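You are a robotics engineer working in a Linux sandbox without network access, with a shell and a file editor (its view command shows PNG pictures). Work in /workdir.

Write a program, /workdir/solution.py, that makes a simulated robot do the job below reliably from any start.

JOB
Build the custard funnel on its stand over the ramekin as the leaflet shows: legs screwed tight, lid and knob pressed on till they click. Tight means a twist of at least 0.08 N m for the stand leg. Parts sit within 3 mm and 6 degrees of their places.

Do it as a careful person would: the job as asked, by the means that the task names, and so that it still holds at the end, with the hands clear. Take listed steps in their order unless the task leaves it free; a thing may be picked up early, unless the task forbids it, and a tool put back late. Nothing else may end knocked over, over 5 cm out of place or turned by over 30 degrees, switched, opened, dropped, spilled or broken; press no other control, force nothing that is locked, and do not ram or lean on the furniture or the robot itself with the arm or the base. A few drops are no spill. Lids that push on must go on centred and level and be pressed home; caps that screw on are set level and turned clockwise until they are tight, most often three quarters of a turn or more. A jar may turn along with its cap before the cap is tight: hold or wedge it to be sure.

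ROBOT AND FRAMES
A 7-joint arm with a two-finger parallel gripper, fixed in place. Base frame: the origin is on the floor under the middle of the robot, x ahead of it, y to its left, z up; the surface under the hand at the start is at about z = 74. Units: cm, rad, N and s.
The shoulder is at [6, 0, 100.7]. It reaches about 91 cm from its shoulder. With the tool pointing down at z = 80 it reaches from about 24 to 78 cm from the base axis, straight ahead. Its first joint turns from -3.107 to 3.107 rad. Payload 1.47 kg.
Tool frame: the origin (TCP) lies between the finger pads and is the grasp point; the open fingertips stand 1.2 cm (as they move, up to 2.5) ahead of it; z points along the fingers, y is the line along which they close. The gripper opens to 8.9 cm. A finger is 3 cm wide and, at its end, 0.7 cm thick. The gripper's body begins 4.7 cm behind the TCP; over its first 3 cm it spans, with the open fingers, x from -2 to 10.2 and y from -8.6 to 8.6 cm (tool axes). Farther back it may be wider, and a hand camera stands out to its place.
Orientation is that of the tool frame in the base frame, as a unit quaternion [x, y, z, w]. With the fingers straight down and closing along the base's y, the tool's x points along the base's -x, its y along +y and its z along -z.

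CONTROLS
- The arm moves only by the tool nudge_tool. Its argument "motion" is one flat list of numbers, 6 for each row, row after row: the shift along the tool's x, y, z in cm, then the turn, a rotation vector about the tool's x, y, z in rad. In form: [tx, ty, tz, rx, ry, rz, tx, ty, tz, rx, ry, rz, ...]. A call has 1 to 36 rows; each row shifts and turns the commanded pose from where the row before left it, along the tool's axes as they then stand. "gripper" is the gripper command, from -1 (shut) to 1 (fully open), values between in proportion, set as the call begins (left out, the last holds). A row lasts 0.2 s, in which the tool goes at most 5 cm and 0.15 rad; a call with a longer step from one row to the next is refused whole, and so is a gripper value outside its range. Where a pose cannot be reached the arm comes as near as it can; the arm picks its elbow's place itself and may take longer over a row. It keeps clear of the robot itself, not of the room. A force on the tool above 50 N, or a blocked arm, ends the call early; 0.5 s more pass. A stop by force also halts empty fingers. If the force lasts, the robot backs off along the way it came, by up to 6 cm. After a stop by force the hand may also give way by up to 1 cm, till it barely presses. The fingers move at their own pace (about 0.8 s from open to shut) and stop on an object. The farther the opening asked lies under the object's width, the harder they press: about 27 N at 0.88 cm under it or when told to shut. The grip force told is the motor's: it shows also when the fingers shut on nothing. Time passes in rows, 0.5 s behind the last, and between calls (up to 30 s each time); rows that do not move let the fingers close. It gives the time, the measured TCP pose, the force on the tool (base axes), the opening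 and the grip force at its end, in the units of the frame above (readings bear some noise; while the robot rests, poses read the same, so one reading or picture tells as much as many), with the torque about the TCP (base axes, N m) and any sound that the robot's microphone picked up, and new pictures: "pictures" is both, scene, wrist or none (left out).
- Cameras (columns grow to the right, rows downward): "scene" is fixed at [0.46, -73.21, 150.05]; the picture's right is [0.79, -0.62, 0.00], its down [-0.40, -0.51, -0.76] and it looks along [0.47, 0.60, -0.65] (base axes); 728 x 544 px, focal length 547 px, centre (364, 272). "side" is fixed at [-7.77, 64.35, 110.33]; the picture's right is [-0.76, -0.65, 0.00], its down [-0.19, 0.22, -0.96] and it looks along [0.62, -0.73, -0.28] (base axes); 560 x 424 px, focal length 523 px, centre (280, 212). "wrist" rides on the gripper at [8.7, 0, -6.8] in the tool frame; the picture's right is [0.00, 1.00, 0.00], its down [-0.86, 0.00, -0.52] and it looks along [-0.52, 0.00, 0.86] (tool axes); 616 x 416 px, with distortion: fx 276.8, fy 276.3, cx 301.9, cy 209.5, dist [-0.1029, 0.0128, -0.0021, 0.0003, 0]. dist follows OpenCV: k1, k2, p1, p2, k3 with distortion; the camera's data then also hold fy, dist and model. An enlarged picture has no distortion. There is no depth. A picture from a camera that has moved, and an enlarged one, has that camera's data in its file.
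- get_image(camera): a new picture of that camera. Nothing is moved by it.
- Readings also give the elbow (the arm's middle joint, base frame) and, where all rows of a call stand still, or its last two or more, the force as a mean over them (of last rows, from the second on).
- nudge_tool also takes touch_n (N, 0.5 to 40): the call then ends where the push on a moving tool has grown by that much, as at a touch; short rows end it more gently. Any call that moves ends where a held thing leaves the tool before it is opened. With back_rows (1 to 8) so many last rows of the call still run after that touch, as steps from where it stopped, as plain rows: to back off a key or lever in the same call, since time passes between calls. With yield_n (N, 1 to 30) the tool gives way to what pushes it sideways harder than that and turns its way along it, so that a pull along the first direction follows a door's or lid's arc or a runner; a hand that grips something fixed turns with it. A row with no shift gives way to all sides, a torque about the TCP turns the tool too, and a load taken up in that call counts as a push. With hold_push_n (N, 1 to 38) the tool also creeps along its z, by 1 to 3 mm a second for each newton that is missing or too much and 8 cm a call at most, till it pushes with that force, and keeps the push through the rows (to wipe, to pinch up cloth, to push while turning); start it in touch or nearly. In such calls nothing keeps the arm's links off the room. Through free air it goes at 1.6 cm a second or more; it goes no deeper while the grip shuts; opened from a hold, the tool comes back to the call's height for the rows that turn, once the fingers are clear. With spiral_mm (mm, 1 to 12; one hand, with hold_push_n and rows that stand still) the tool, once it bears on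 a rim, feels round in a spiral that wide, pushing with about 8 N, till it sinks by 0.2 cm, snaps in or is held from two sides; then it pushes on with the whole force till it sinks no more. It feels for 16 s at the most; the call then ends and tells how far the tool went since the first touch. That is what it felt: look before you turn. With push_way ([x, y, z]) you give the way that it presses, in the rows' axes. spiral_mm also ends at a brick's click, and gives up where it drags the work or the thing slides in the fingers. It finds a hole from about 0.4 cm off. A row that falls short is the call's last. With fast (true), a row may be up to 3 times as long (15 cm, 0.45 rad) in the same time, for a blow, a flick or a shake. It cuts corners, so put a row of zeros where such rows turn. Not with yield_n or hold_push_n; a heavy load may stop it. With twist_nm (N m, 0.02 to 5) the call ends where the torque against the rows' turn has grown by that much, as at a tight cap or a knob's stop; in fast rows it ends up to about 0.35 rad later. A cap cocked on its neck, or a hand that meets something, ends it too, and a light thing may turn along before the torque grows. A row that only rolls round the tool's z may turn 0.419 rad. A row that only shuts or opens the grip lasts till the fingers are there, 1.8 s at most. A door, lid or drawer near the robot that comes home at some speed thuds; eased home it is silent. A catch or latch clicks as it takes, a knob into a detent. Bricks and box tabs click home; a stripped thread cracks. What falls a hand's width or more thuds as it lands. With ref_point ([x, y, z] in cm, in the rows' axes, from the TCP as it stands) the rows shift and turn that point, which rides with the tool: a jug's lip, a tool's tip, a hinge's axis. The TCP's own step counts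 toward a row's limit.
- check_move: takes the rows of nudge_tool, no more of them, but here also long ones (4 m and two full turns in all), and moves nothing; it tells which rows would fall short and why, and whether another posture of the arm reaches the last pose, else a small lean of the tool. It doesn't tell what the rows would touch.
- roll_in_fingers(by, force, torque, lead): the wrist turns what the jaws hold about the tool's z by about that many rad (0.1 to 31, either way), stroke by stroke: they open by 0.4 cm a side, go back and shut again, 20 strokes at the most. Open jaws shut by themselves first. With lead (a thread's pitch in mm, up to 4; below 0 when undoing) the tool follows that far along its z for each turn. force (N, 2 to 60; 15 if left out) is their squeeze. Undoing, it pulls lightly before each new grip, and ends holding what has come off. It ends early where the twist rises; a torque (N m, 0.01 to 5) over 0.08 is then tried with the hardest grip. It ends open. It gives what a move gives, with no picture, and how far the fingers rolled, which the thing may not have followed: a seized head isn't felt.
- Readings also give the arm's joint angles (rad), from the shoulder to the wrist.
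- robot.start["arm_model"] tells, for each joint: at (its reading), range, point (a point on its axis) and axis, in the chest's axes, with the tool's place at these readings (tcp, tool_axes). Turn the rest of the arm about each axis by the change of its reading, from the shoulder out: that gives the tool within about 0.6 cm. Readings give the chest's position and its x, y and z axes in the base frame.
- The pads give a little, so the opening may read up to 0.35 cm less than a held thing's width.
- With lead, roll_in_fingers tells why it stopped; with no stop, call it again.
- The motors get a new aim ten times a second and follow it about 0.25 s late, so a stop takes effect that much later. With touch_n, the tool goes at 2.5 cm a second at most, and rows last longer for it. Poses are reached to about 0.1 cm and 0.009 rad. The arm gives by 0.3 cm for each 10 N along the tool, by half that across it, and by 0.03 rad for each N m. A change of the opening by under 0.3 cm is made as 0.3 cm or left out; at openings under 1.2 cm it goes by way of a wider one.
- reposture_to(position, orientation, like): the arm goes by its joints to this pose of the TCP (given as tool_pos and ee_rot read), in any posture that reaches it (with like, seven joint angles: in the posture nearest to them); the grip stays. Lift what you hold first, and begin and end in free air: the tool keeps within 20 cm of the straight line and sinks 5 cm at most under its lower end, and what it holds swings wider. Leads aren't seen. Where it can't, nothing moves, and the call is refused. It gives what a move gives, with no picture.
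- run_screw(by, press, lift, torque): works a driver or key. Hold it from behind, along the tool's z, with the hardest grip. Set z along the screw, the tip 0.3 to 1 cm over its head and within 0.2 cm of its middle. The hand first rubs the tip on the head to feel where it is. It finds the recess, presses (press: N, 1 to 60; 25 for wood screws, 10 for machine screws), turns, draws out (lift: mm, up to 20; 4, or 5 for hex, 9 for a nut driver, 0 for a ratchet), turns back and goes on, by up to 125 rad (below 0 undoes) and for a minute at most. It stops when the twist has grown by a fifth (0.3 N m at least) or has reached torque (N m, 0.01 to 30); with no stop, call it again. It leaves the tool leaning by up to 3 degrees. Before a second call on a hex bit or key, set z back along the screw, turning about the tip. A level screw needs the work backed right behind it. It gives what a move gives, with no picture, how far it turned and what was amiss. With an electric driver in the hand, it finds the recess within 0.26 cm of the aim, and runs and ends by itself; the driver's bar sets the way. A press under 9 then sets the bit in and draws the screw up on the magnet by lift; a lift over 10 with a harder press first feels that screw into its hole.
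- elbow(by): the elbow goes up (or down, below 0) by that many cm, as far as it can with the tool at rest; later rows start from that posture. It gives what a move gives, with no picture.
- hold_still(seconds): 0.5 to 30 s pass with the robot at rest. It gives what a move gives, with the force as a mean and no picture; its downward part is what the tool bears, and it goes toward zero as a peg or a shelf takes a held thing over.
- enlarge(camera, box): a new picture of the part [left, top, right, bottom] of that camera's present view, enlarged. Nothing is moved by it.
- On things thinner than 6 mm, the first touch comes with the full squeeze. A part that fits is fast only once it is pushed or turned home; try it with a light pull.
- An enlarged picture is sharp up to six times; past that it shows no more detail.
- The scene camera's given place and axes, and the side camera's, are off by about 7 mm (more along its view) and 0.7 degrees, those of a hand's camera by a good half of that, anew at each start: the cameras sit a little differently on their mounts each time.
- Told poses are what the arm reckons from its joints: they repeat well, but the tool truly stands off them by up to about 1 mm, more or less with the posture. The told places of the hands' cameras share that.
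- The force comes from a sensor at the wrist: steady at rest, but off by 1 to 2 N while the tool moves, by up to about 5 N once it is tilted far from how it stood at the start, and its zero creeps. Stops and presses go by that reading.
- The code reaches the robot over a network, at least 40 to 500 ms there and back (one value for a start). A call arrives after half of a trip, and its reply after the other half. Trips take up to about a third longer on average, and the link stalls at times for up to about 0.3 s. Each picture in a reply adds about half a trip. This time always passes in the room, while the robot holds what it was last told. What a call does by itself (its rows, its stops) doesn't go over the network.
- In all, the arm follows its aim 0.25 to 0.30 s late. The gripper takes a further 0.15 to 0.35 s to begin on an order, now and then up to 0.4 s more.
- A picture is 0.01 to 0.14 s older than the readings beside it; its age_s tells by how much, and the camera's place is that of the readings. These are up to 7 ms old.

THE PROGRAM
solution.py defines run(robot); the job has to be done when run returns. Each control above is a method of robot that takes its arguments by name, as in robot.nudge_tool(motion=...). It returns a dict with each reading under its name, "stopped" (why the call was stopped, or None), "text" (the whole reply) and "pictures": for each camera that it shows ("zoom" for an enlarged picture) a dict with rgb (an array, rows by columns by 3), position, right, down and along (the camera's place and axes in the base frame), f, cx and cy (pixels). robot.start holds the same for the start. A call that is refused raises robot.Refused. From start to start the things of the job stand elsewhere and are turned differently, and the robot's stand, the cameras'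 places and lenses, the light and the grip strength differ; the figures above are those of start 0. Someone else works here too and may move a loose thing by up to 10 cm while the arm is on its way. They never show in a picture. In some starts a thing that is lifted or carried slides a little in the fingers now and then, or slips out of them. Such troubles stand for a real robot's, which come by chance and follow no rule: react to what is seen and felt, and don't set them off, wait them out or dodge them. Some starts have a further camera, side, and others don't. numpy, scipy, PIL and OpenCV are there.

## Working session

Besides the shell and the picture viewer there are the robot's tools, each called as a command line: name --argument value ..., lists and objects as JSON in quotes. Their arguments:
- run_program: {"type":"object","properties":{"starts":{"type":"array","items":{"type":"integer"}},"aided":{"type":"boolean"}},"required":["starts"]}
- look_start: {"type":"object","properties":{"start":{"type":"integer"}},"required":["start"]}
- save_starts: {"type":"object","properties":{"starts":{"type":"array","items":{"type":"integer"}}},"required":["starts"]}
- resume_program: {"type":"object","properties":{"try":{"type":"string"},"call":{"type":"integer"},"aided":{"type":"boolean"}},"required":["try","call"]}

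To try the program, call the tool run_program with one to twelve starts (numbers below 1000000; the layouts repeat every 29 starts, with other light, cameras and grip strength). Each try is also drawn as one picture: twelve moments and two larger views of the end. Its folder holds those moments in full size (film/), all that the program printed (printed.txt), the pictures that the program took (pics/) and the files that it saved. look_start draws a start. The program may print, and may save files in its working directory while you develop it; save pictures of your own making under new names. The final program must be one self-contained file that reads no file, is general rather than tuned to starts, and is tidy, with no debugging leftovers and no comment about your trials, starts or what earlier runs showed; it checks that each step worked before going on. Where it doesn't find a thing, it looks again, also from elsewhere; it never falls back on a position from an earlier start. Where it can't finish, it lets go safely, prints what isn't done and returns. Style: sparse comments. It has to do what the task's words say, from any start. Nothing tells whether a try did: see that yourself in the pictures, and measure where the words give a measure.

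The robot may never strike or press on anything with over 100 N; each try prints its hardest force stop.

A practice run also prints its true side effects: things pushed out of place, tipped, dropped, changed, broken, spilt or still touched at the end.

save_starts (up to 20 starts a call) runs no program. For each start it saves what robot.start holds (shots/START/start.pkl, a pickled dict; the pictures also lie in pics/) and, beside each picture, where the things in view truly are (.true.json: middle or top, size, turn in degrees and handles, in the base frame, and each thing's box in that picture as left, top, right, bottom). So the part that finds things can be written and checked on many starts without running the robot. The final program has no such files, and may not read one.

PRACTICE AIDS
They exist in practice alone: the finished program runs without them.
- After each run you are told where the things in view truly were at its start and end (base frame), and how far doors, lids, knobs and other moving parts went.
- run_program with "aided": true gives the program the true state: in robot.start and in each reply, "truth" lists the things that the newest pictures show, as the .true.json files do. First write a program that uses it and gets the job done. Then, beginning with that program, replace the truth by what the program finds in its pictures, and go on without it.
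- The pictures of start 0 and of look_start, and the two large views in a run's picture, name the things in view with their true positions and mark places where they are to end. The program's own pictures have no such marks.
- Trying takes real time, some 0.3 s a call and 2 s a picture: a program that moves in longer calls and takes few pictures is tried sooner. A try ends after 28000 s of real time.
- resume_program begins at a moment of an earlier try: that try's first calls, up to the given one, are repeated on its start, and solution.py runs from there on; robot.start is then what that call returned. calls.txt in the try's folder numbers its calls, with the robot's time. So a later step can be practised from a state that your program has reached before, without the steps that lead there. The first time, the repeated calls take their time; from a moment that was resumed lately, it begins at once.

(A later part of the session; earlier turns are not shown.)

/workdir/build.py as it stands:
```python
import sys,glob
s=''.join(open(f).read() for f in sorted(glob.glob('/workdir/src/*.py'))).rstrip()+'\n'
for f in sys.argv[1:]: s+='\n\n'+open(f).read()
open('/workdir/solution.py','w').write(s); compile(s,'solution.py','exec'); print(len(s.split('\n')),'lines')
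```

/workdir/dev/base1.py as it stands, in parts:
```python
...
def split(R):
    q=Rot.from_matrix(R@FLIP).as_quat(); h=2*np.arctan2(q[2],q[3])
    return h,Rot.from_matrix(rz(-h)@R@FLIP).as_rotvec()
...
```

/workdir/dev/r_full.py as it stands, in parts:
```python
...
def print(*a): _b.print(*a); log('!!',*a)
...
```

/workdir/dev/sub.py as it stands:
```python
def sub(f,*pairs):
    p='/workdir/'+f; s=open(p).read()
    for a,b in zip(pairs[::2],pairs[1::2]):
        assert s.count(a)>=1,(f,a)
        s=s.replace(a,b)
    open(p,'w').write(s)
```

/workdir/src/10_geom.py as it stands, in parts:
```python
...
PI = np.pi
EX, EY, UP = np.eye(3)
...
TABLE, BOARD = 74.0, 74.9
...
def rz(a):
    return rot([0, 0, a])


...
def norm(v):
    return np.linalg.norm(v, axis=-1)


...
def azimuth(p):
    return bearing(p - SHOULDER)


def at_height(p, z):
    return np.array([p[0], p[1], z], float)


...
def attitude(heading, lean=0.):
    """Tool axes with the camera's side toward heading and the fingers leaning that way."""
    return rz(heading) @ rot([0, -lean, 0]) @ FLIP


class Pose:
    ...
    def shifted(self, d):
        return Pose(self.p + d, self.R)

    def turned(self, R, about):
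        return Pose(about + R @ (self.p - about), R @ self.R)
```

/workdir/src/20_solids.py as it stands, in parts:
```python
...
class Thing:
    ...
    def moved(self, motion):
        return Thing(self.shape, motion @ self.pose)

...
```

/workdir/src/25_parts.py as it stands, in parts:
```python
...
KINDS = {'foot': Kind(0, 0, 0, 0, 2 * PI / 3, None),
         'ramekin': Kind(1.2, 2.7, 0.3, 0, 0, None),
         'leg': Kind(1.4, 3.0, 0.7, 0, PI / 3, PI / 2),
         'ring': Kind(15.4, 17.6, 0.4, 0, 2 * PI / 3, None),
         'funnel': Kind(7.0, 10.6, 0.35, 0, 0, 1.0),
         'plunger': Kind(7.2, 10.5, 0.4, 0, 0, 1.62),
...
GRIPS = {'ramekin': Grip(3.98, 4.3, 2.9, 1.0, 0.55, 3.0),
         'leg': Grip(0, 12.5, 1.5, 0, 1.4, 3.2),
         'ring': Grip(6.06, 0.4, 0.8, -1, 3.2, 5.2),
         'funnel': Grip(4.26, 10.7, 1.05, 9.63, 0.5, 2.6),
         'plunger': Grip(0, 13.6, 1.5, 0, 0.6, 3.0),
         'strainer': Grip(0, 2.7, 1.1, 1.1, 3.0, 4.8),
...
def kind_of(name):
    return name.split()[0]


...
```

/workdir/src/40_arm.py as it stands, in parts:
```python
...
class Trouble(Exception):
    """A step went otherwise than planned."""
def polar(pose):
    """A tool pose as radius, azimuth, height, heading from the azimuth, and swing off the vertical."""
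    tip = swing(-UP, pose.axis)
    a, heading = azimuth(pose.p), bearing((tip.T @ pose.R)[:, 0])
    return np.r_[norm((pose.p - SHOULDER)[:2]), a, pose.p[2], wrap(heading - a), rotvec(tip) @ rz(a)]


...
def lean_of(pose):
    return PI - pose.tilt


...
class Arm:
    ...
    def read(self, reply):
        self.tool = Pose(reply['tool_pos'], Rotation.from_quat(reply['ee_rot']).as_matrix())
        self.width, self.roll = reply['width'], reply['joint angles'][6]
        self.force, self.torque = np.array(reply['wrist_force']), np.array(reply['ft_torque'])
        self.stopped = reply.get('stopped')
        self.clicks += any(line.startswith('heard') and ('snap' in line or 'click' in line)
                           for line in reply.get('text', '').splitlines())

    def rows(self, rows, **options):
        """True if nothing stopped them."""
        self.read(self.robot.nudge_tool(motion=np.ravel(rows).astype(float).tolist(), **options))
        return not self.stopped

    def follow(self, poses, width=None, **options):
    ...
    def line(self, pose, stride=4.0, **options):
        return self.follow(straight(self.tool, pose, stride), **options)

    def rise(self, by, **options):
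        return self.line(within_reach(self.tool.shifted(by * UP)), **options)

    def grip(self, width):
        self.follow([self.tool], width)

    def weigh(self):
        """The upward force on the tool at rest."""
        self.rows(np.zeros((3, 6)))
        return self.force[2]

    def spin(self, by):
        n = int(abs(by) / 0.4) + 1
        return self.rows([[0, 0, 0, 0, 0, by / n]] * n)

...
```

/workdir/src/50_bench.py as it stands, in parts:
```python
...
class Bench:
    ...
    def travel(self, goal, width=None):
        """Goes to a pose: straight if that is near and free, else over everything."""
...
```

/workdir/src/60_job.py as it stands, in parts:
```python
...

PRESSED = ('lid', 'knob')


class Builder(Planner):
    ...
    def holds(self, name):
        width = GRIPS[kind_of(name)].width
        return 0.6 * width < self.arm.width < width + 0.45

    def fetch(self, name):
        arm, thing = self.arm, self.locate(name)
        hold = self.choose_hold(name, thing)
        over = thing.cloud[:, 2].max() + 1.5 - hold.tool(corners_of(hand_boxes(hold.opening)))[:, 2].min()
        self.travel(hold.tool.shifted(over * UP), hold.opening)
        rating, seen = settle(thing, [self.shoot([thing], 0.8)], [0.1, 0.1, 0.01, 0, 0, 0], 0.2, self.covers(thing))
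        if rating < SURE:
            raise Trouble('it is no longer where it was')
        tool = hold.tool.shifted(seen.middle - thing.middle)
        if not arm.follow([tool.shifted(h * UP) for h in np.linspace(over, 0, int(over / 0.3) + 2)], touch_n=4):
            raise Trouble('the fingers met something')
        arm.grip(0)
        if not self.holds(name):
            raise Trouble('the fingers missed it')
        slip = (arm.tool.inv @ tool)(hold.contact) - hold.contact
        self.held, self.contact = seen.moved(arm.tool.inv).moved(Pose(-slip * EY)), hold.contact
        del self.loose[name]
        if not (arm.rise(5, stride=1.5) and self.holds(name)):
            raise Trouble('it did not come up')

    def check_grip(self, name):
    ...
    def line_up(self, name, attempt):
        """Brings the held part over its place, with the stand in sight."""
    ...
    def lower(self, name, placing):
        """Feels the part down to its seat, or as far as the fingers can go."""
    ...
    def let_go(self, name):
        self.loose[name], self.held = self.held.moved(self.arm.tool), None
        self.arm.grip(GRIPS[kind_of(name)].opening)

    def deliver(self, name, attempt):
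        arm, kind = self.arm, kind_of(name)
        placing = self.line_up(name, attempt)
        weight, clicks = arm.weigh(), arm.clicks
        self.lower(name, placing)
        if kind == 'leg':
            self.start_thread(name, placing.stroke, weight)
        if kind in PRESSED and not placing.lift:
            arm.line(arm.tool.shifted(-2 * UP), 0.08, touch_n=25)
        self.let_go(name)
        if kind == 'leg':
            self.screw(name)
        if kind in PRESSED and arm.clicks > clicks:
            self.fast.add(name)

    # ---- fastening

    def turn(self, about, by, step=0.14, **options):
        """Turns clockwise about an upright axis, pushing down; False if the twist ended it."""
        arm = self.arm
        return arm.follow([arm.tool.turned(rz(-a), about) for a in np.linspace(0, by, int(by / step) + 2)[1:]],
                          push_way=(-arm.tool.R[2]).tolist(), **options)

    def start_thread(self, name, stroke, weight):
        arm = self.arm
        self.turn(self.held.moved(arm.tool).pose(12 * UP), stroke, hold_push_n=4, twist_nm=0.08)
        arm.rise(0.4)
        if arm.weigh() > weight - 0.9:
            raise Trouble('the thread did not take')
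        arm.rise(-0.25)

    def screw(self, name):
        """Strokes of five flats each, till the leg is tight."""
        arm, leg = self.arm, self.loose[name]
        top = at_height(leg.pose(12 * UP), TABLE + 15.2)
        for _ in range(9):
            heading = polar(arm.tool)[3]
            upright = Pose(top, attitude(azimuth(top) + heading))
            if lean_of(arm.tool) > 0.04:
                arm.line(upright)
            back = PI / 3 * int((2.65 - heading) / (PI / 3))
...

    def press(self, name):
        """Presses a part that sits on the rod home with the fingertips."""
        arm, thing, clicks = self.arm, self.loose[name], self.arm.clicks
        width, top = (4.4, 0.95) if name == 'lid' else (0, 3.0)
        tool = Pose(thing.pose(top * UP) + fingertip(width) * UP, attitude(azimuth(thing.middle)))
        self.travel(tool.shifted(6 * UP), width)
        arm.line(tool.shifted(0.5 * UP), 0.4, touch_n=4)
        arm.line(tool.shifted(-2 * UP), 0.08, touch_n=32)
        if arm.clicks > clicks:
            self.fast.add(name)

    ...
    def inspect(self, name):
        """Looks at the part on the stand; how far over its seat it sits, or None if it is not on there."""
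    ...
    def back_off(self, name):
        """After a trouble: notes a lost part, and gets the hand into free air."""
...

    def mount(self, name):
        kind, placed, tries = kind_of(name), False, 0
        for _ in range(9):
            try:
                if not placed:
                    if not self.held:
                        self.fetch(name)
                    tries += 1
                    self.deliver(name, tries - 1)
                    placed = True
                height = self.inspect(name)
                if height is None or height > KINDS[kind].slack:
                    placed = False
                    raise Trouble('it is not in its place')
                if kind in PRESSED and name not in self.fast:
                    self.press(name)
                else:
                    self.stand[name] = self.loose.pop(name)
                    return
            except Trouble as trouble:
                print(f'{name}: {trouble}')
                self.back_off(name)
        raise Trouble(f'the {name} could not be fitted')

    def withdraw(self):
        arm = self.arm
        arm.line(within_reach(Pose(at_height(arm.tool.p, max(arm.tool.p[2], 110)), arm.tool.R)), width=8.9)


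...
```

```bash
cd /workdir; cat > dev/o.sh <<'EOF'
#!/bin/bash
# compact log view: o.sh RUN from to
sed -n "${2:-1},${3:-\$}p" /workdir/runs/$1/out.txt | sed -E "s/ j \[[^]]*\]//; s/'push_way': \[[^]]*\], //; s/; the commanded pose.*//; s/the force on the tool changed by as much as was asked/touch/; s/'gripper': (-?[0-9]\.[0-9]{1,2})[0-9]*/g\1/; s/ +/ /g; s/\[ /[/g; s/ \]/]/g" | cut -c1-${W:-190}
EOF
chmod +x dev/o.sh; dev/o.sh 014_start0 12 135
```

```text
 #22 t38.1 n7 [41.74 -7.43 93.94] F [0. -0.1 0.] Mz -0.01 w 8.87 
 > calibrate cpu 0.8
 > survey fix [-0.37 0.4 0.07] [-0.15 0.03 0.01] lid [44.08 -54.07 76.1] ramekin [36.44 9.74 77.3] strainer [30.71 -26.93 76.66] knob [40.94 -35.01 76.4] spring [51.8 -48.9 76.48] cpu 20.8
== mount ramekin call 23
 #24 t60.9 n25 {g1.0} [35.2 2.31 88.13] F [-0.4 0.1 -0.1] Mz 0.01 w 8.87 
 #26 t62.9 n6 {g1.0} [31.15 15.21 88.16] F [-0.2 -0.1 0.1] Mz 0.01 w 8.87 
 settle ramekin 0.59 [36.63 9.47 77.39] by [0.2 -0.27 0.09] err [0.03 0.07 0.09] tilt 0.1/0
 settle ramekin 0.59 [36.64 9.46 77.4] by [-0.05 -0.02 0.1] err [0.04 0.06 0.1] tilt 0.2/0
 settle ramekin 0.02 [34.17 7.48 77.46] by [-0.01 -0.01 0.16] err [-2.43 -1.92 0.16] tilt 1.4/0
 settle ramekin 0.58 [36.63 9.46 77.4] by [-0. -0. 0.01] err [0.03 0.06 0.1] tilt 0.2/0
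 > examine ramekin 0 cpu 0.7
 > choose_hold ramekin cost 0.15 lean 0.00 head 0.30 open 3.0 contact [0. 0. -0.39] cpu 0.8
 #28 t66.1 n6 {g-0.32} [33.99 12.39 83.91] F [0.1 0.3 0.1] Mz 0.0 w 2.99 
 settle ramekin 0.58 [36.59 9.49 77.41] by [-0.04 0.03 0.01] err [-0.01 0.09 0.11] tilt 0.2/0
 #30 t70.5 n18 {'touch_n': 4} [33.94 12.54 78.87] F [-0.2 0.2 -0.1] Mz 0.01 w 2.99 
 #31 t71.7 n1 {g-1.0} [34.03 12.49 79.04] F [-0.8 -1. 3.7] Mz -0.09 w 0.54 ['mean force: [-0.48, -0.78, 2.14]']
 #32 t73.6 n6 [33.99 12.44 83.9] F [-0.5 0.2 -1.4] Mz 0.01 w 0.54 
 > fetch ramekin cpu 1.5
 #33 t78.8 n22 [48.84 -6.64 81.68] F [-0.2 0. -1.4] Mz 0.01 w 0.54 
 > track_stand True 0.63 [47.75 -10.4 75.1] 9.2 err [-0.05 -0. 0.] tilt 0.0/0 cpu 0.1
 settle ramekin 0.56 [47.7 -10.38 79.81] by [-0.01 0.07 -0.22] err [0. 0.12 0.11] tilt 2.6/3
 > check_grip ramekin cpu 0.1
 > line_up ramekin 0 [0.01 5.11 0. 0.] cpu 0.3
 #36 t80.4 n3 [48.86 -6.64 81.73] F [-0.1 0.1 -1.5] Mz 0.01 w 0.54 ['mean force: [-0.22, 0.08, -1.51]']
 #37 t81.2 n1 [48.82 -6.56 80.79] F [-0.2 0.1 -1.6] Mz 0.01 w 0.54 
 #38 t85.4 n21 {'touch_n': 3} [48.92 -6.51 79.46] F [-1. 0.1 -0.1] Mz 0.0 w 0.54 ["stopped in row 18: touch
 > lower ramekin cpu 0.0
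 #39 t86.7 n1 {g-0.32} [48.92 -6.51 79.46] F [-0.6 0.3 -0.5] Mz 0.01 w 2.99 ['mean force: [-0.73, 0.21, -0.42]']
 #40 t87.7 n2 [48.79 -6.48 83.45] F [-0.6 0.5 -0.7] Mz 0.02 w 2.99 
 #41 t89.3 n2 {g1.0} [45.29 -3.76 86.23] F [-0.2 0.2 -0.3] Mz 0.0 w 8.87 
 #43 t91.1 n5 {g1.0} [42.35 -15.16 86.28] F [-0.3 0.2 -0.6] Mz 0.0 w 8.87 
 > track_stand 0.5 True 0.62 [47.75 -10.37 75.1] 9.2 err [-0.05 0.03 0.] tilt 0.0/0 cpu 0.1
 settle ramekin 0.61 [47.74 -10.36 77.71] by [-0.01 0.01 0.11] err [0.04 0.04 0.11] tilt 0.5/0
 settle ramekin 0.60 [47.74 -10.36 77.71] by [-0.04 -0.03 -0.06] err [0.04 0.04 0.11] tilt 0.5/0
 > inspect ramekin 0.11237778566878376 cpu 0.3
 > mount ramekin cpu 2.2
== mount leg 1 call 44
 #45 t94.8 n13 {g1.0} [58.71 10.96 100.21] F [-0.2 0. -0.1] Mz 0.01 w 8.87 
 #47 t97.0 n7 {g1.0} [51.85 28. 100.28] F [-0.1 -0.2 -0.4] Mz 0.0 w 8.87 
 settle leg 0.53 [56.64 20. 82.76] by [0.01 0.03 0.06] err [-0.06 0.1 0.06] tilt 0.1/0
 settle leg 0.53 [56.64 20.01 82.75] by [0.01 0.03 0.05] err [-0.06 0.11 0.05] tilt 0.1/0
 settle leg 0.04 [54.2 21.92 75.53] by [-0.18 -0.05 -0.07] err [-2.5 2.02 -7.17] tilt 86.1/0
 settle leg 0.53 [56.64 20.01 82.75] by [-0. -0. -0.] err [-0.06 0.11 0.05] tilt 0.1/0
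 > examine leg 1 0 cpu 1.3
 > choose_hold leg 1 cost 0.24 lean 0.00 head -0.33 open 3.2 contact [0. 0. 1.04] cpu 0.5
 #49 t100.5 n5 {g-0.28} [56.62 19.97 94.37] F [-0.2 0.2 0.2] Mz 0.01 w 3.23 
 settle leg 0.61 [56.65 20.02 82.75] by [0.01 0.01 -0.] err [-0.05 0.12 0.05] tilt 0.1/0
 #51 t105.5 n21 {'touch_n': 4} [56.67 20.06 88.62] F [-0.3 0. -0.2] Mz 0.01 w 3.23 
 #52 t107.3 n1 {g-1.0} [56.67 20.05 88.62] F [-0.3 -0.5 -0.1] Mz 0.01 w 1.39 ['mean force: [-0.37, -0.22, -0.2]']
 #53 t109.1 n6 [56.65 20.03 93.64] F [-0.3 -0.1 -0.8] Mz 0.0 w 1.39 
 > fetch leg 1 cpu 1.9
 #54 t115.5 n28 [54.2 -9.32 95.58] F [-0.5 0.1 -1.2] Mz 0.01 w 1.39 
 > track_stand True 0.69 [47.73 -10.42 75.1] 9.0 err [-0.07 -0.02 0.] tilt 0.0/0 cpu 0.1
 #56 t116.8 n2 [54.27 -9.33 91.51] F [-0.1 -0.1 -0.8] Mz 0.0 w 1.39 
 > track_stand True 0.67 [47.71 -10.42 75.1] 9.1 err [-0.09 -0.02 0.] tilt 0.0/0 cpu 0.1
 settle leg 0.65 [54.25 -9.41 85.65] by [-0.06 -0.06 0.02] err [-0.05 -0.01 0.05] tilt 0.7/0
 > check_grip leg 1 cpu 0.1
 > line_up leg 1 0 [0.2 2.36 0. 4.32] cpu 0.4
 #59 t118.4 n3 [54.25 -9.34 91.52] F [-0.3 -0.1 -0.8] Mz 0.01 w 1.39 ['mean force: [-0.17, -0.05, -0.82]']
 #60 t119.2 n1 [54.33 -9.22 90.58] F [-0.3 0.3 -1.1] Mz 0.0 w 1.39 
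 #61 t122.4 n22 {'touch_n': 3} [54.32 -9.3 89.49] F [-0.7 -1.1 0.2] Mz 0.01 w 1.39 ["stopped in row 13: touch
 > lower leg 1 cpu 0.0
 #62 t129.3 n31 {'hold_push_n': 4, 'twist_nm': 0.08} [54.31 -9.35 89.42] F [0.4 0.5 4.8] Mz 0.02 w 1.39 
 #63 t130.1 n1 [54.3 -9.35 89.42] F [4. 0. -2.4] Mz 0.0 w 1.39 
 #64 t131.3 n3 [54.3 -9.35 89.42] F [4. -0.1 -2.4] Mz 0.02 w 1.39 ['mean force: [3.96, -0.07, -2.42]']
 #65 t132.1 n1 [54.3 -9.35 89.42] F [2.4 0.1 1.] Mz 0.02 w 1.39 
 > start_thread leg 1 4.319689898685965 -0.8 cpu 0.0
 #66 t133.6 n1 {g-0.28} [54.11 -9.38 89.26] F [-0.3 -0.2 0.1] Mz 0.0 w 3.2 ['mean force: [0.64, -0.13, 0.46]']
 #67 t136.4 n11 [54.1 -9.3 89.3] F [-0.3 0. 0.] Mz 0.01 w 3.2 
 #68 t137.2 n1 [54.44 -9.41 89.15] F [-0.6 0. -0.4] Mz 0.0 w 3.2 
 #69 t139.0 n1 {g-1.0} [54.36 -9.43 89.17] F [-3. -0.3 0.5] Mz 0.0 w 1.39 ['mean force: [-1.7, -0.19, 0.13]']
 #70 t147.3 n32 {'hold_push_n': 4, 'twist_nm': 0.05} [54.4 -9.29 89.06] F [-3.8 2.3 3.8] Mz 0.01 w 1.39 
 #71 t148.9 n1 {g-0.28} [54.4 -9.28 89.06] F [-0.6 0. -0.3] Mz 0.0 w 3.2 ['mean force: [-0.8, 0.09, -0.23]']
 #72 t151.8 n11 [54.47 -9.37 88.89] F [-0.5 0. 0.] Mz 0.01 w 3.2 
 #73 t152.6 n1 [54.47 -9.38 89.13] F [-0.3 0.2 -0.1] Mz -0.01 w 3.2 
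 #74 t154.0 n1 {g-1.0} [54.35 -9.47 89.11] F [-3.1 -0.1 0.3] Mz 0.0 w 1.39 ['mean force: [-1.7, 0.07, 0.17]']
 #75 t162.6 n30 {'hold_push_n': 4, 'twist_nm': 0.05} [54.47 -9.31 89.03] F [-3.6 2.1 3.9] Mz 0.01 w 1.39 
 #76 t164.5 n1 {g-0.28} [54.46 -9.3 89.03] F [-0.3 0.1 0.1] Mz -0.01 w 3.2 ['mean force: [-0.52, 0.08, 0.04]']
 #77 t167.3 n11 [54.42 -9.4 88.76] F [-0.6 0.4 -0.3] Mz 0.0 w 3.2 
 #78 t168.1 n1 [54.44 -9.36 89.21] F [-0.3 -0.1 -0.2] Mz 0.0 w 3.2 
 #79 t169.6 n1 {g-1.0} [54.37 -9.39 89.24] F [-3.3 0.1 0.7] Mz 0.01 w 1.39 ['mean force: [-1.74, 0.04, 0.29]']
 #80 t176.2 n30 {'hold_push_n': 4, 'twist_nm': 0.05} [54.39 -9.34 89.11] F [-5.7 1.8 4.3] Mz 0.01 w 1.39 
 #81 t177.9 n1 {g-0.28} [54.39 -9.34 89.12] F [-0.3 0.3 -0.1] Mz 0.0 w 3.2 ['mean force: [-0.68, 0.31, -0.1]']
 #82 t180.7 n11 [54.49 -9.35 88.92] F [-0.6 0.4 -0.1] Mz 0.0 w 3.2 
 #83 t181.5 n1 [54.41 -9.48 89.18] F [-0.6 0.3 -0.2] Mz -0.01 w 3.2 
 #84 t183.0 n1 {g-1.0} [54.36 -9.44 89.2] F [-3.1 0.1 0.] Mz -0.01 w 1.39 ['mean force: [-1.74, 0.19, 0.01]']
 #85 t192.1 n30 {'hold_push_n': 4, 'twist_nm': 0.05} [54.43 -9.33 89.12] F [-4.3 0.4 4.9] Mz 0.01 w 1.39 
 #86 t193.9 n1 {g-0.28} [54.43 -9.33 89.13] F [-0.6 0.3 0.2] Mz 0.0 w 3.2 ['mean force: [-0.94, 0.19, 0.04]']
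 #87 t196.9 n11 [54.45 -9.39 88.88] F [-0.2 -0.1 0.] Mz 0.0 w 3.2 
 #88 t197.7 n1 [54.4 -9.38 89.21] F [-0.3 0.1 0.1] Mz 0.0 w 3.2 
 #89 t199.2 n1 {g-1.0} [54.37 -9.38 89.22] F [-2.2 0.2 0.6] Mz 0.0 w 1.39 ['mean force: [-1.2, 0.15, 0.38]']
 #90 t205.4 n30 {'hold_push_n': 4, 'twist_nm': 0.05} [54.37 -9.31 89.17] F [-1.6 0.2 -0.1] Mz -0.07 w 1.39 ['stopped in row 27: the torque grew by the amount asked
 #91 t208.7 n14 {'hold_push_n': 12, 'twist_nm': 0.1} [54.38 -9.31 89.17] F [-1.1 0.3 -0.2] Mz -0.04 w 1.39 ['stopped in row 6: the torque grew by the amount asked
 #92 t210.0 n3 [54.37 -9.31 89.17] F [-1.1 0.4 -0.1] Mz -0.04 w 1.39 ['mean force: [-1.04, 0.3, -0.1]']
 #93 t211.4 n1 {g-0.28} [54.38 -9.31 89.17] F [-0.4 0.2 -0.1] Mz 0.0 w 3.2 ['mean force: [-0.48, 0.28, -0.16]']
 #94 t214.3 n11 [54.42 -9.42 89.13] F [-0.6 0. 0.1] Mz 0.0 w 3.2 
 #95 t215.1 n1 [54.39 -9.26 89.21] F [-0.5 0.2 0.1] Mz -0.01 w 3.2 
 #96 t216.5 n1 {g-1.0} [54.35 -9.31 89.21] F [-2.4 -1. 0.4] Mz -0.01 w 1.39 ['mean force: [-1.43, -0.32, 0.3]']
 #97 t217.3 n35 {'hold_push_n': 4, 'twist_nm': 0.05} [54.34 -9.31 89.21] F [-1.6 -0.5 0.1] Mz -0.09 w 1.39 ['stopped in row 2: the torque grew by the amount asked
 #98 t218.5 n14 {'hold_push_n': 12, 'twist_nm': 0.1} [54.32 -9.32 89.2] F [-1.5 0.1 0.5] Mz 0.0 w 1.39 ['stopped in row 3: the torque grew by the amount asked
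 #99 t219.7 n3 [54.32 -9.32 89.2] F [-1.4 0.1 0.2] Mz -0.01 w 1.39 ['mean force: [-1.43, 0.07, 0.25]']
 #100 t221.1 n1 {g-0.28} [54.33 -9.32 89.2] F [-0.5 0.3 0.] Mz -0.01 w 3.2 ['mean force: [-0.74, 0.19, 0.08]']
 #101 t221.9 n1 [54.32 -9.31 89.2] F [-0.6 0.2 0.1] Mz 0.0 w 3.2 ['mean force: [-0.49, 0.24, 0.07]']
 #102 t222.8 n1 [54.57 -9.36 89.21] F [-0.4 -0.1 -0.1] Mz -0.02 w 3.2 
 #103 t224.2 n1 {g-1.0} [54.47 -9.44 89.23] F [-2.5 -1.2 0.8] Mz -0.02 w 1.39 ['mean force: [-1.56, -0.61, 0.58]']
 #104 t225.1 n35 {'hold_push_n': 4, 'twist_nm': 0.05} [54.46 -9.45 89.23] F [-1.1 -0.4 0.2] Mz -0.1 w 1.39 ['stopped in row 2: the torque grew by the amount asked
 #105 t226.2 n14 {'hold_push_n': 12, 'twist_nm': 0.1} [54.46 -9.45 89.23] F [-1.5 -0.3 0.6] Mz 0.06 w 1.39 ['stopped in row 3: the torque grew by the amount asked
 #106 t227.4 n3 [54.46 -9.46 89.23] F [-0.7 -0.1 0.1] Mz 0.02 w 1.39 ['mean force: [-0.77, -0.17, 0.14]']
 #107 t229.3 n1 {g-0.28} [54.46 -9.46 89.23] F [-0.3 0.2 0.] Mz -0.01 w 3.2 ['mean force: [-0.41, 0.03, 0.0]']
 #108 t230.1 n1 [54.46 -9.46 89.23] F [-0.3 0. 0.] Mz -0.01 w 3.2 ['mean force: [-0.27, 0.08, -0.04]']
 #109 t231.1 n1 [54.49 -9.37 89.2] F [-0.4 0.1 0.1] Mz 0.0 w 3.2 
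 #110 t232.5 n1 {g-1.0} [54.43 -9.44 89.11] F [-2.6 -1. 0.3] Mz -0.01 w 1.39 ['mean force: [-1.44, -0.2, 0.31]']
 #111 t233.4 n35 {'hold_push_n': 4, 'twist_nm': 0.05} [54.42 -9.44 89.11] F [-1. -0.3 -0.2] Mz -0.1 w 1.39 ['stopped in row 2: the torque grew by the amount asked
 #112 t234.4 n14 {'hold_push_n': 12, 'twist_nm': 0.1} [54.42 -9.45 89.11] F [-0.9 0. 0.5] Mz -0.13 w 1.39 ['stopped in row 3: the torque grew by the amount asked
 #113 t235.6 n3 [54.42 -9.45 89.11] F [-0.8 0. -0.1] Mz -0.1 w 1.39 ['mean force: [-0.84, -0.06, 0.06]']
 #114 t236.9 n1 {g-0.28} [54.42 -9.45 89.11] F [-0.2 0.1 -0.1] Mz -0.01 w 3.2 ['mean force: [-0.38, 0.0, -0.04]']
 > screw leg 1 cpu 0.2
 #115 t237.9 n2 [54.4 -9.43 93.09] F [-0.6 -0.1 -0.2] Mz -0.01 w 3.2 
 #116 t243.0 n22 {g1.0} [50.62 -17.19 98.31] F [-0.4 0.1 -0.1] Mz -0.02 w 8.87 
 #118 t245.2 n7 {g1.0} [53.8 -0.72 98.34] F [-0.5 -0.1 -0.4] Mz -0.01 w 8.87 
 > track_stand 0.5 True 0.62 [47.76 -10.37 75.1] 9.3 err [-0.04 0.03 0.] tilt 0.0/0 cpu 0.1
 settle leg 0.57 [54.3 -9.25 83.13] by [0.01 0.04 0.03] err [0. 0.15 0.03] tilt 0.1/0
 settle leg 0.58 [54.3 -9.25 83.16] by [-0.16 0.09 -0.4] err [0. 0.15 0.06] tilt 0.1/0
 > inspect leg 1 0.06481138621334992 cpu 0.3
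```

```bash
cd /workdir && dev/o.sh 014_start0 137 300 | grep -v "n11 \|g-0.28\|cpu 0.0" | cut -c1-150 | awk 'NR<22 || NR>36' | head -70
```

```text
== mount leg 2 call 119
 #120 t247.7 n8 {g1.0} [59.38 17.16 100.05] F [-0.2 0.1 0.] Mz -0.01 w 8.87 
 #122 t249.9 n7 {g1.0} [50.94 33.39 100.14] F [-0.1 0.1 -0.4] Mz -0.01 w 8.87 
 settle leg 0.49 [56.35 25.99 82.73] by [-0.02 0.02 0.03] err [-0.05 0.09 0.03] tilt 0.1/0
 settle leg 0.48 [56.35 25.99 82.72] by [-0.02 0.02 0.02] err [-0.05 0.09 0.02] tilt 0.1/0
 settle leg 0.04 [54.38 28.23 74.73] by [0.02 0.01 0.03] err [-2.02 2.33 -7.97] tilt 88.9/0
 settle leg 0.49 [56.35 25.99 82.73] by [0. -0. -0.] err [-0.05 0.09 0.03] tilt 0.1/0
 > examine leg 2 0 cpu 1.1
 > choose_hold leg 2 cost 0.13 lean 0.00 head -0.43 open 3.2 contact [0. 0. 1.04] cpu 0.1
 settle leg 0.55 [56.36 26. 82.73] by [0.02 0.01 -0.] err [-0.04 0.1 0.03] tilt 0.1/0
 #126 t258.1 n21 {'touch_n': 4} [56.38 26.01 88.62] F [-0.4 0. 0.1] Mz -0.01 w 3.23 
 #127 t259.3 n1 {g-1.0} [56.38 26.01 88.62] F [-0.5 0.1 0.2] Mz -0.01 w 1.39 ['mean force: [-0.45, 0.07, 0.13]']
 #128 t261.1 n6 [56.35 26.01 93.65] F [-0.5 0. -0.8] Mz -0.02 w 1.39 
 > fetch leg 2 cpu 1.4
 #129 t266.9 n25 [43.36 -5.17 106.38] F [-0.4 0.2 -0.8] Mz -0.01 w 1.39 
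 > track_stand True 0.65 [47.83 -10.4 75.1] 9.2 err [0.03 0. 0.] tilt 0.0/0 cpu 0.1
 #131 t269.0 n6 [43.65 -5.27 91.59] F [-0.6 -0.1 -0.6] Mz -0.01 w 1.39 
 > track_stand True 0.64 [47.76 -10.43 75.1] 9.2 err [-0.04 -0.03 0.] tilt 0.0/0 cpu 0.1
 settle leg 0.54 [43.58 -5.33 85.69] by [-0.08 -0.03 -0.] err [-0.02 -0.13 -0.01] tilt 0.4/0
 > check_grip leg 2 cpu 0.1
 > line_up leg 2 0 [0.09 3.53 0. 4.71] cpu 0.4
 #155 t325.9 n30 {'hold_push_n': 4, 'twist_nm': 0.05} [43.65 -5.2 89.13] F [-4. 1.6 3.1] Mz 0.01 w 1.39 
 #158 t331.4 n1 [43.64 -5.26 89.18] F [-0.2 0.2 -0.2] Mz -0.02 w 3.2 
 #159 t332.9 n1 {g-1.0} [43.56 -5.34 89.18] F [-0.2 0. 0.] Mz -0.01 w 1.39 ['mean force: [-0.31, 0.11, -0.07]']
 #160 t339.9 n30 {'hold_push_n': 4, 'twist_nm': 0.05} [43.68 -5.19 89.11] F [-1. 2.2 4.3] Mz 0.0 w 1.39 
 #163 t345.5 n1 [43.65 -5.25 89.18] F [-0.4 0.3 -0.3] Mz -0.01 w 3.2 
 #164 t346.9 n1 {g-1.0} [43.61 -5.24 89.19] F [-1.8 0.3 -0.1] Mz -0.01 w 1.39 ['mean force: [-1.03, 0.29, -0.21]']
 #165 t352.6 n30 {'hold_push_n': 4, 'twist_nm': 0.05} [43.56 -5.22 89.1] F [-2.1 0.6 -0.1] Mz -0.06 w 1.39 ['stopped in row 26: the torque grew by the
 #166 t355.6 n14 {'hold_push_n': 12, 'twist_nm': 0.1} [43.57 -5.22 89.1] F [-1.9 0.7 0.3] Mz -0.09 w 1.39 ['stopped in row 8: the torque grew by the a
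 #167 t356.8 n3 [43.57 -5.21 89.1] F [-1.2 0.2 0.2] Mz -0.06 w 1.39 ['mean force: [-1.27, 0.37, 0.27]']
 #170 t361.7 n1 [43.67 -5.31 89.15] F [-0.4 0.1 -0.1] Mz -0.01 w 3.2 
 #171 t363.1 n1 {g-1.0} [43.65 -5.32 89.13] F [-1. -0.3 0.1] Mz -0.01 w 1.39 ['mean force: [-0.67, -0.29, 0.01]']
 #172 t364.0 n35 {'hold_push_n': 4, 'twist_nm': 0.05} [43.65 -5.32 89.13] F [-0.7 -0.4 0.] Mz -0.1 w 1.39 ['stopped in row 2: the torque grew by the a
 #173 t365.1 n14 {'hold_push_n': 12, 'twist_nm': 0.1} [43.65 -5.33 89.13] F [-0.6 0.2 -0.1] Mz -0.09 w 1.39 ['stopped in row 3: the torque grew by the
 #174 t366.3 n3 [43.65 -5.33 89.13] F [-1. 0.3 -0.1] Mz -0.05 w 1.39 ['mean force: [-1.01, 0.26, 0.08]']
 #176 t368.4 n1 [43.65 -5.33 89.13] F [-0.4 0.3 -0.1] Mz -0.01 w 3.2 ['mean force: [-0.36, 0.28, -0.2]']
 #177 t369.3 n1 [43.65 -5.33 89.13] F [-0.4 0.3 -0.3] Mz 0.0 w 3.2 
 #178 t370.7 n1 {g-1.0} [43.66 -5.34 89.25] F [-0.3 0.1 0.] Mz -0.01 w 1.39 ['mean force: [-0.29, 0.19, -0.09]']
 #179 t371.6 n35 {'hold_push_n': 4, 'twist_nm': 0.05} [43.66 -5.34 89.25] F [-0.4 0.3 0.5] Mz -0.13 w 1.39 ['stopped in row 2: the torque grew by the 
 #180 t372.7 n14 {'hold_push_n': 12, 'twist_nm': 0.1} [43.67 -5.35 89.25] F [-1.2 0. 0.8] Mz -0.09 w 1.39 ['stopped in row 3: the torque grew by the a
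 #181 t373.9 n3 [43.67 -5.35 89.25] F [-1.1 0. 0.] Mz -0.07 w 1.39 ['mean force: [-1.04, -0.01, 0.07]']
 #183 t375.9 n1 [43.67 -5.35 89.25] F [-0.4 -0.1 -0.2] Mz -0.01 w 3.2 ['mean force: [-0.48, -0.02, -0.16]']
 #184 t376.8 n1 [43.67 -5.33 89.12] F [-0.5 0. -0.1] Mz -0.01 w 3.2 
 #185 t378.2 n1 {g-1.0} [43.67 -5.33 89.12] F [-0.5 0. 0.] Mz -0.02 w 1.39 ['mean force: [-0.43, 0.09, 0.0]']
 #186 t379.1 n35 {'hold_push_n': 4, 'twist_nm': 0.05} [43.67 -5.33 89.11] F [-0.6 0.3 0.2] Mz -0.14 w 1.39 ['stopped in row 2: the torque grew by the 
 #187 t380.2 n14 {'hold_push_n': 12, 'twist_nm': 0.1} [43.67 -5.33 89.11] F [-1.5 0.3 0.5] Mz -0.07 w 1.39 ['stopped in row 3: the torque grew by the 
 #188 t381.4 n3 [43.68 -5.33 89.11] F [-1.5 0.2 0.4] Mz -0.07 w 1.39 ['mean force: [-1.53, 0.19, 0.44]']
 #190 t383.5 n1 [43.68 -5.33 89.11] F [-1. 0.2 0.1] Mz -0.01 w 3.2 ['mean force: [-0.97, 0.17, 0.19]']
 #191 t384.3 n1 [43.69 -5.36 89.24] F [-0.5 0.4 0.4] Mz -0.01 w 3.2 
 #192 t385.5 n1 {g-1.0} [43.7 -5.38 89.22] F [-0.8 0.5 0.] Mz 0.0 w 1.39 ['mean force: [-0.59, 0.35, 0.11]']
 #193 t386.4 n35 {'hold_push_n': 4, 'twist_nm': 0.05} [43.69 -5.38 89.22] F [-0.7 0.5 -0.1] Mz -0.14 w 1.39 ['stopped in row 2: the torque grew by the
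 #194 t387.4 n14 {'hold_push_n': 12, 'twist_nm': 0.1} [43.69 -5.38 89.22] F [-1.1 0.4 0.1] Mz -0.12 w 1.39 ['stopped in row 3: the torque grew by the 
 #195 t388.6 n3 [43.7 -5.38 89.22] F [-1.1 0.3 0.] Mz -0.1 w 1.39 ['mean force: [-1.14, 0.26, 0.0]']
!! leg 2: it does not get tight
 #197 t392.2 n9 [43.72 -5.37 98.27] F [-0.7 0.2 -0.2] Mz -0.01 w 3.2 
 #198 t397.2 n21 {g1.0} [41.03 -14.21 100.9] F [-0.5 0. 0.] Mz -0.01 w 8.87 
 #200 t399.3 n7 {g1.0} [43.48 4.03 100.98] F [-0.6 0.3 -0.2] Mz -0.01 w 8.87 
 settle leg 0.64 [43.55 -5.18 83.17] by [-0.11 0.12 -0.36] err [-0.05 0.02 0.07] tilt 0.1/0
 settle leg 0.66 [43.55 -5.18 83.11] by [0.14 -0.38 0.51] err [-0.05 0.02 0.01] tilt 0.1/0
 settle leg 0.01 [41.52 -7.06 81.66] by [0.11 -0.01 -0.04] err [-2.08 -1.86 -1.44] tilt 1.3/0
 settle leg 0.64 [43.55 -5.18 83.14] by [-0. -0. 0.03] err [-0.05 0.02 0.04] tilt 0.1/0
 > examine leg 2 0 cpu 1.2
 > choose_hold leg 2 cost 0.23 lean 0.00 head 0.26 open 3.2 contact [0. 0. 1.04] cpu 0.5
 settle leg 0.66 [43.53 -5.15 83.14] by [-0.02 0.03 -0.] err [-0.07 0.05 0.04] tilt 0.1/0
 #204 t407.8 n21 {'touch_n': 4} [43.49 -5.14 89.05] F [-0.2 0.1 0.1] Mz -0.01 w 3.2 
 #205 t409.3 n1 {g-1.0} [43.49 -5.19 89.06] F [-0.1 -1.9 0.4] Mz 0.03 w 1.39 ['mean force: [-0.35, -0.68, 0.37]']
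 #206 t411.1 n6 [43.39 -5.14 93.99] F [-1.7 -0.3 -13.8] Mz -0.12 w 1.53 
 > fetch leg 2 cpu 1.8
 #207 t412.5 n21 [43.5 -5.13 101.61] F [-0.7 0.3 0.1] Mz -0.01 w 0.0 ['stopped in row 4: the held thing left the tool
!! leg 2: the way was cut short: stopped in row 4: the held thing left the tool
```

```bash
cd /workdir && python3 - <<'EOF'
exec(open('dev/sub.py').read())
s=open('src/60_job.py').read()
a=s.index("    def deliver("); b=s.index("    def press(")
s=s[:a]+'''    def deliver(self, name, attempt):
        arm, kind = self.arm, kind_of(name)
        placing = self.line_up(name, attempt)
        clicks = arm.clicks
        self.lower(name, placing)
        if kind == 'leg':
            self.start_thread(placing.stroke)
        if kind in PRESSED and not placing.lift:
            arm.line(arm.tool.shifted(-2 * UP), 0.08, touch_n=25)
        if kind in PRESSED and arm.clicks > clicks:
            self.fast.add(name)
        self.let_go(name)

    # ---- fastening

    def turn(self, about, by, step, twist):
        """Turns clockwise about an upright axis, pushing down; True if that much more twist ended it."""
        arm = self.arm
        arm.follow([arm.tool.turned(rz(-a), about) for a in np.linspace(0, by, int(by / step) + 2)[1:]],
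                   push_way=(-arm.tool.R[2]).tolist(), hold_push_n=4, twist_nm=twist)
        return 'torque' in (arm.stopped or '')

    def start_thread(self, stroke):
        arm = self.arm
        self.turn(self.held.moved(arm.tool).pose(12 * UP), stroke, 0.14, 0.08)
        arm.rise(0.25)
        if arm.rise(0.9, stride=0.06, touch_n=4):
            raise Trouble('the thread did not take')

    def tighten(self, slack):
        arm = self.arm
        for _ in range(4):
            if not self.turn(arm.tool.p, 0.25, 0.015, max(0.04, TIGHT - (slack - arm.torque[2]))):
                return False
            if arm.torque[2] < slack + 0.015:
                return True

    def screw(self, name):
        """Turns a leg whose thread has taken, stroke by stroke, till it is tight."""
        arm = self.arm
        top = at_height(self.loose[name].pose(12 * UP), TABLE + 15.2)
        for _ in range(9):
            flat = self.loose[name].pose.yaw + PI / 2 - azimuth(top)
            heading = 2.65 - (2.65 - flat) % (PI / 3)
            tool = Pose(top, attitude(azimuth(top) + heading))
            if norm(arm.tool.p - top) > 2.5:
                self.travel(tool.shifted(6 * UP), GRIPS['leg'].opening)
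            else:
                if lean_of(arm.tool) > 0.04:
                    arm.line(Pose(top, attitude(azimuth(top) + polar(arm.tool)[3])))
                arm.spin(polar(arm.tool)[3] - heading)
            if not arm.line(tool, 0.4, touch_n=5):
                raise Trouble('the fingers met something')
            slack = arm.torque[2]
            arm.grip(0)
            if not self.holds(name):
                raise Trouble('it is not between the fingers')
            self.held = self.loose[name].moved(arm.tool.inv)
            if self.turn(arm.tool.p, min(4.85, heading + 2.4), 0.14, 0.05) and self.tighten(slack):
                self.fast.add(name)
            self.let_go(name)
            if name in self.fast:
                return
        raise Trouble('it does not get tight')

'''+s[b:]
a=s.index("    def mount("); b=s.index("    def withdraw(")
s=s[:a]+'''    def mount(self, name):
        kind, placed, tries = kind_of(name), False, 0
        for _ in range(9):
            try:
                if not placed:
                    if not self.held:
                        self.fetch(name)
                    tries += 1
                    self.deliver(name, tries - 1)
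                    placed = True
                    if kind == 'leg':
                        self.screw(name)
                height = self.inspect(name)
                if height is None or height > KINDS[kind].slack:
                    placed = name in self.fast
                    raise Trouble('it is not in its place')
                if name in self.fast or kind not in (*PRESSED, 'leg'):
                    self.stand[name] = self.loose.pop(name)
                    return
                (self.screw if kind == 'leg' else self.press)(name)
            except Trouble as trouble:
                print(f'{name}: {trouble}')
                self.back_off(name)
        raise Trouble(f'the {name} could not be fitted')

'''+s[b:]
open('src/60_job.py','w').write(s)
sub('src/60_job.py',"PRESSED = ('lid', 'knob')\n","PRESSED = ('lid', 'knob')\nTIGHT = 0.15\n",
'''        if not (arm.rise(5, stride=1.5) and self.holds(name)):
            raise Trouble('it did not come up')
''','''        arm.rise(0.3)
        if not (arm.follow([tool.shifted(h * UP) for h in np.r_[0.5:1.5:0.15, 1.7:5.3:0.5]], touch_n=6) and self.holds(name)):
            self.let_go(name)
            raise Trouble('it did not come up')
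''')
sub('src/40_arm.py','''    def weigh(self):
        """The upward force on the tool at rest."""
        self.rows(np.zeros((3, 6)))
        return self.force[2]

''','')
EOF
cat > dev/resume.py <<'EOF'
import sys,pickle,subprocess
run,name=sys.argv[1],sys.argv[2]
d=pickle.load(open(f'/workdir/runs/{run}/states.pkl','rb'))[name]
calls=[l for l in open(f'/workdir/runs/{run}/calls.txt')]
open('/tmp/res.py','w').write('RESUME=%r\n'%d+('ONLY=%r\n'%sys.argv[3].split(',') if len(sys.argv)>3 else ''))
subprocess.run(['python3','build.py','dev/hook.py','dev/r_full.py','/tmp/res.py'])
print('my n',d['n'],'lines',len(calls))
EOF
sed -n '1,4p;42,47p;117,121p' runs/014_start0/calls.txt | cut -c1-150; python3 dev/resume.py 014_start0 'leg 1'
```

```text
1 0.1 s get_image
2 1.1 s nudge_tool
3 1.2 s get_image
4 8.0 s nudge_tool
42 89.4 s enlarge
43 91.1 s nudge_tool
44 91.2 s enlarge
45 94.8 s nudge_tool
46 94.9 s enlarge
47 97.0 s nudge_tool
117 243.1 s enlarge
118 245.2 s nudge_tool
119 245.3 s enlarge
120 247.7 s nudge_tool
121 247.8 s enlarge
1555 lines
my n 44 lines 285
```

resume_program --try "014_start0" --call 44 --aided true

```text
start 0: the program ran to its end; ended at 1527 s after 670 calls; force stops 0; side effects: none; picture: runs/015_start0/film.png
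truly, at the start (base frame, cm): stand foot middle [47.8, -10.4, 75.1], turned -81.0 degrees; orange ramekin middle [36.6, 9.4, 77.3], turned 161.0 degrees; stand ring middle [42.3, 26.3, 76.3], turned -87.0 degrees; steel funnel middle [49.6, 11.3, 80.8], turned -87.0 degrees; plunger middle [56.8, -27.5, 82.4], turned -90.0 degrees; strainer disc middle [30.6, -27.1, 76.6], turned 51.0 degrees; coil spring middle [51.9, -48.8, 76.5], turned 110.0 degrees; spring collar middle [56.8, -40.5, 76.1], turned -90.0 degrees; finger bar middle [48.3, -38.5, 76.2], turned -90.0 degrees; stand leg middle [56.1, 31.9, 82.7], turned -87.0 degrees; stand leg middle [56.4, 25.9, 82.7], turned -87.0 degrees; stand leg middle [56.7, 19.9, 82.7], turned -87.0 degrees; funnel lid middle [44.3, -53.8, 76.1], turned 7.0 degrees; plunger knob middle [41.1, -35.0, 76.4], turned -78.0 degrees; funnel stand board middle [45.2, 19.9, 76.7], turned -87.0 degrees
truly, at the end (base frame, cm): stand foot middle [47.7, -10.4, 75.1], turned -81.0 degrees; orange ramekin middle [47.6, -10.4, 77.6], turned 103.0 degrees; stand ring middle [47.4, -11.3, 89.8], turned 159.0 degrees; steel funnel middle [47.8, -10.5, 86.6], turned -81.0 degrees; plunger middle [47.7, -10.6, 88.6], turned -81.0 degrees; strainer disc middle [47.8, -10.5, 90.0], turned 127.0 degrees; coil spring middle [47.8, -10.7, 89.6], turned 161.0 degrees; spring collar middle [56.8, -40.5, 76.1], turned -90.0 degrees; finger bar middle [48.3, -38.5, 76.2], turned -90.0 degrees; stand leg middle [45.3, -16.5, 83.1], turned -20.0 degrees; stand leg middle [43.5, -5.3, 83.1], turned 47.0 degrees; stand leg middle [54.2, -9.3, 83.1], turned 38.0 degrees; funnel lid middle [44.3, -53.8, 76.1], turned 7.0 degrees; plunger knob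 middle [41.1, -35.0, 76.4], turned -78.0 degrees; funnel valve board middle [45.3, -38.5, 75.6], turned -90.0 degrees
funnel: it stuck 1.9 cm over its seat
funnel: it stuck 1.9 cm over its seat
strainer: it stuck 4.0 cm over its seat
strainer: it stuck 4.0 cm over its seat
strainer: it stuck 4.0 cm over its seat
strainer: it stuck 4.1 cm over its seat
strainer: it stuck 4.0 cm over its seat
spring: it is not in its place
spring: it is not to be seen
spring: it is not to be seen
spring: it is not to be seen
spring: it is not to be seen
spring: it is not to be seen
spring: it is not to be seen
spring: it is not to be seen
spring: it is not to be seen
Stopped: the spring could not be fitted. Not done: spring, collar, lid, bar, knob
```

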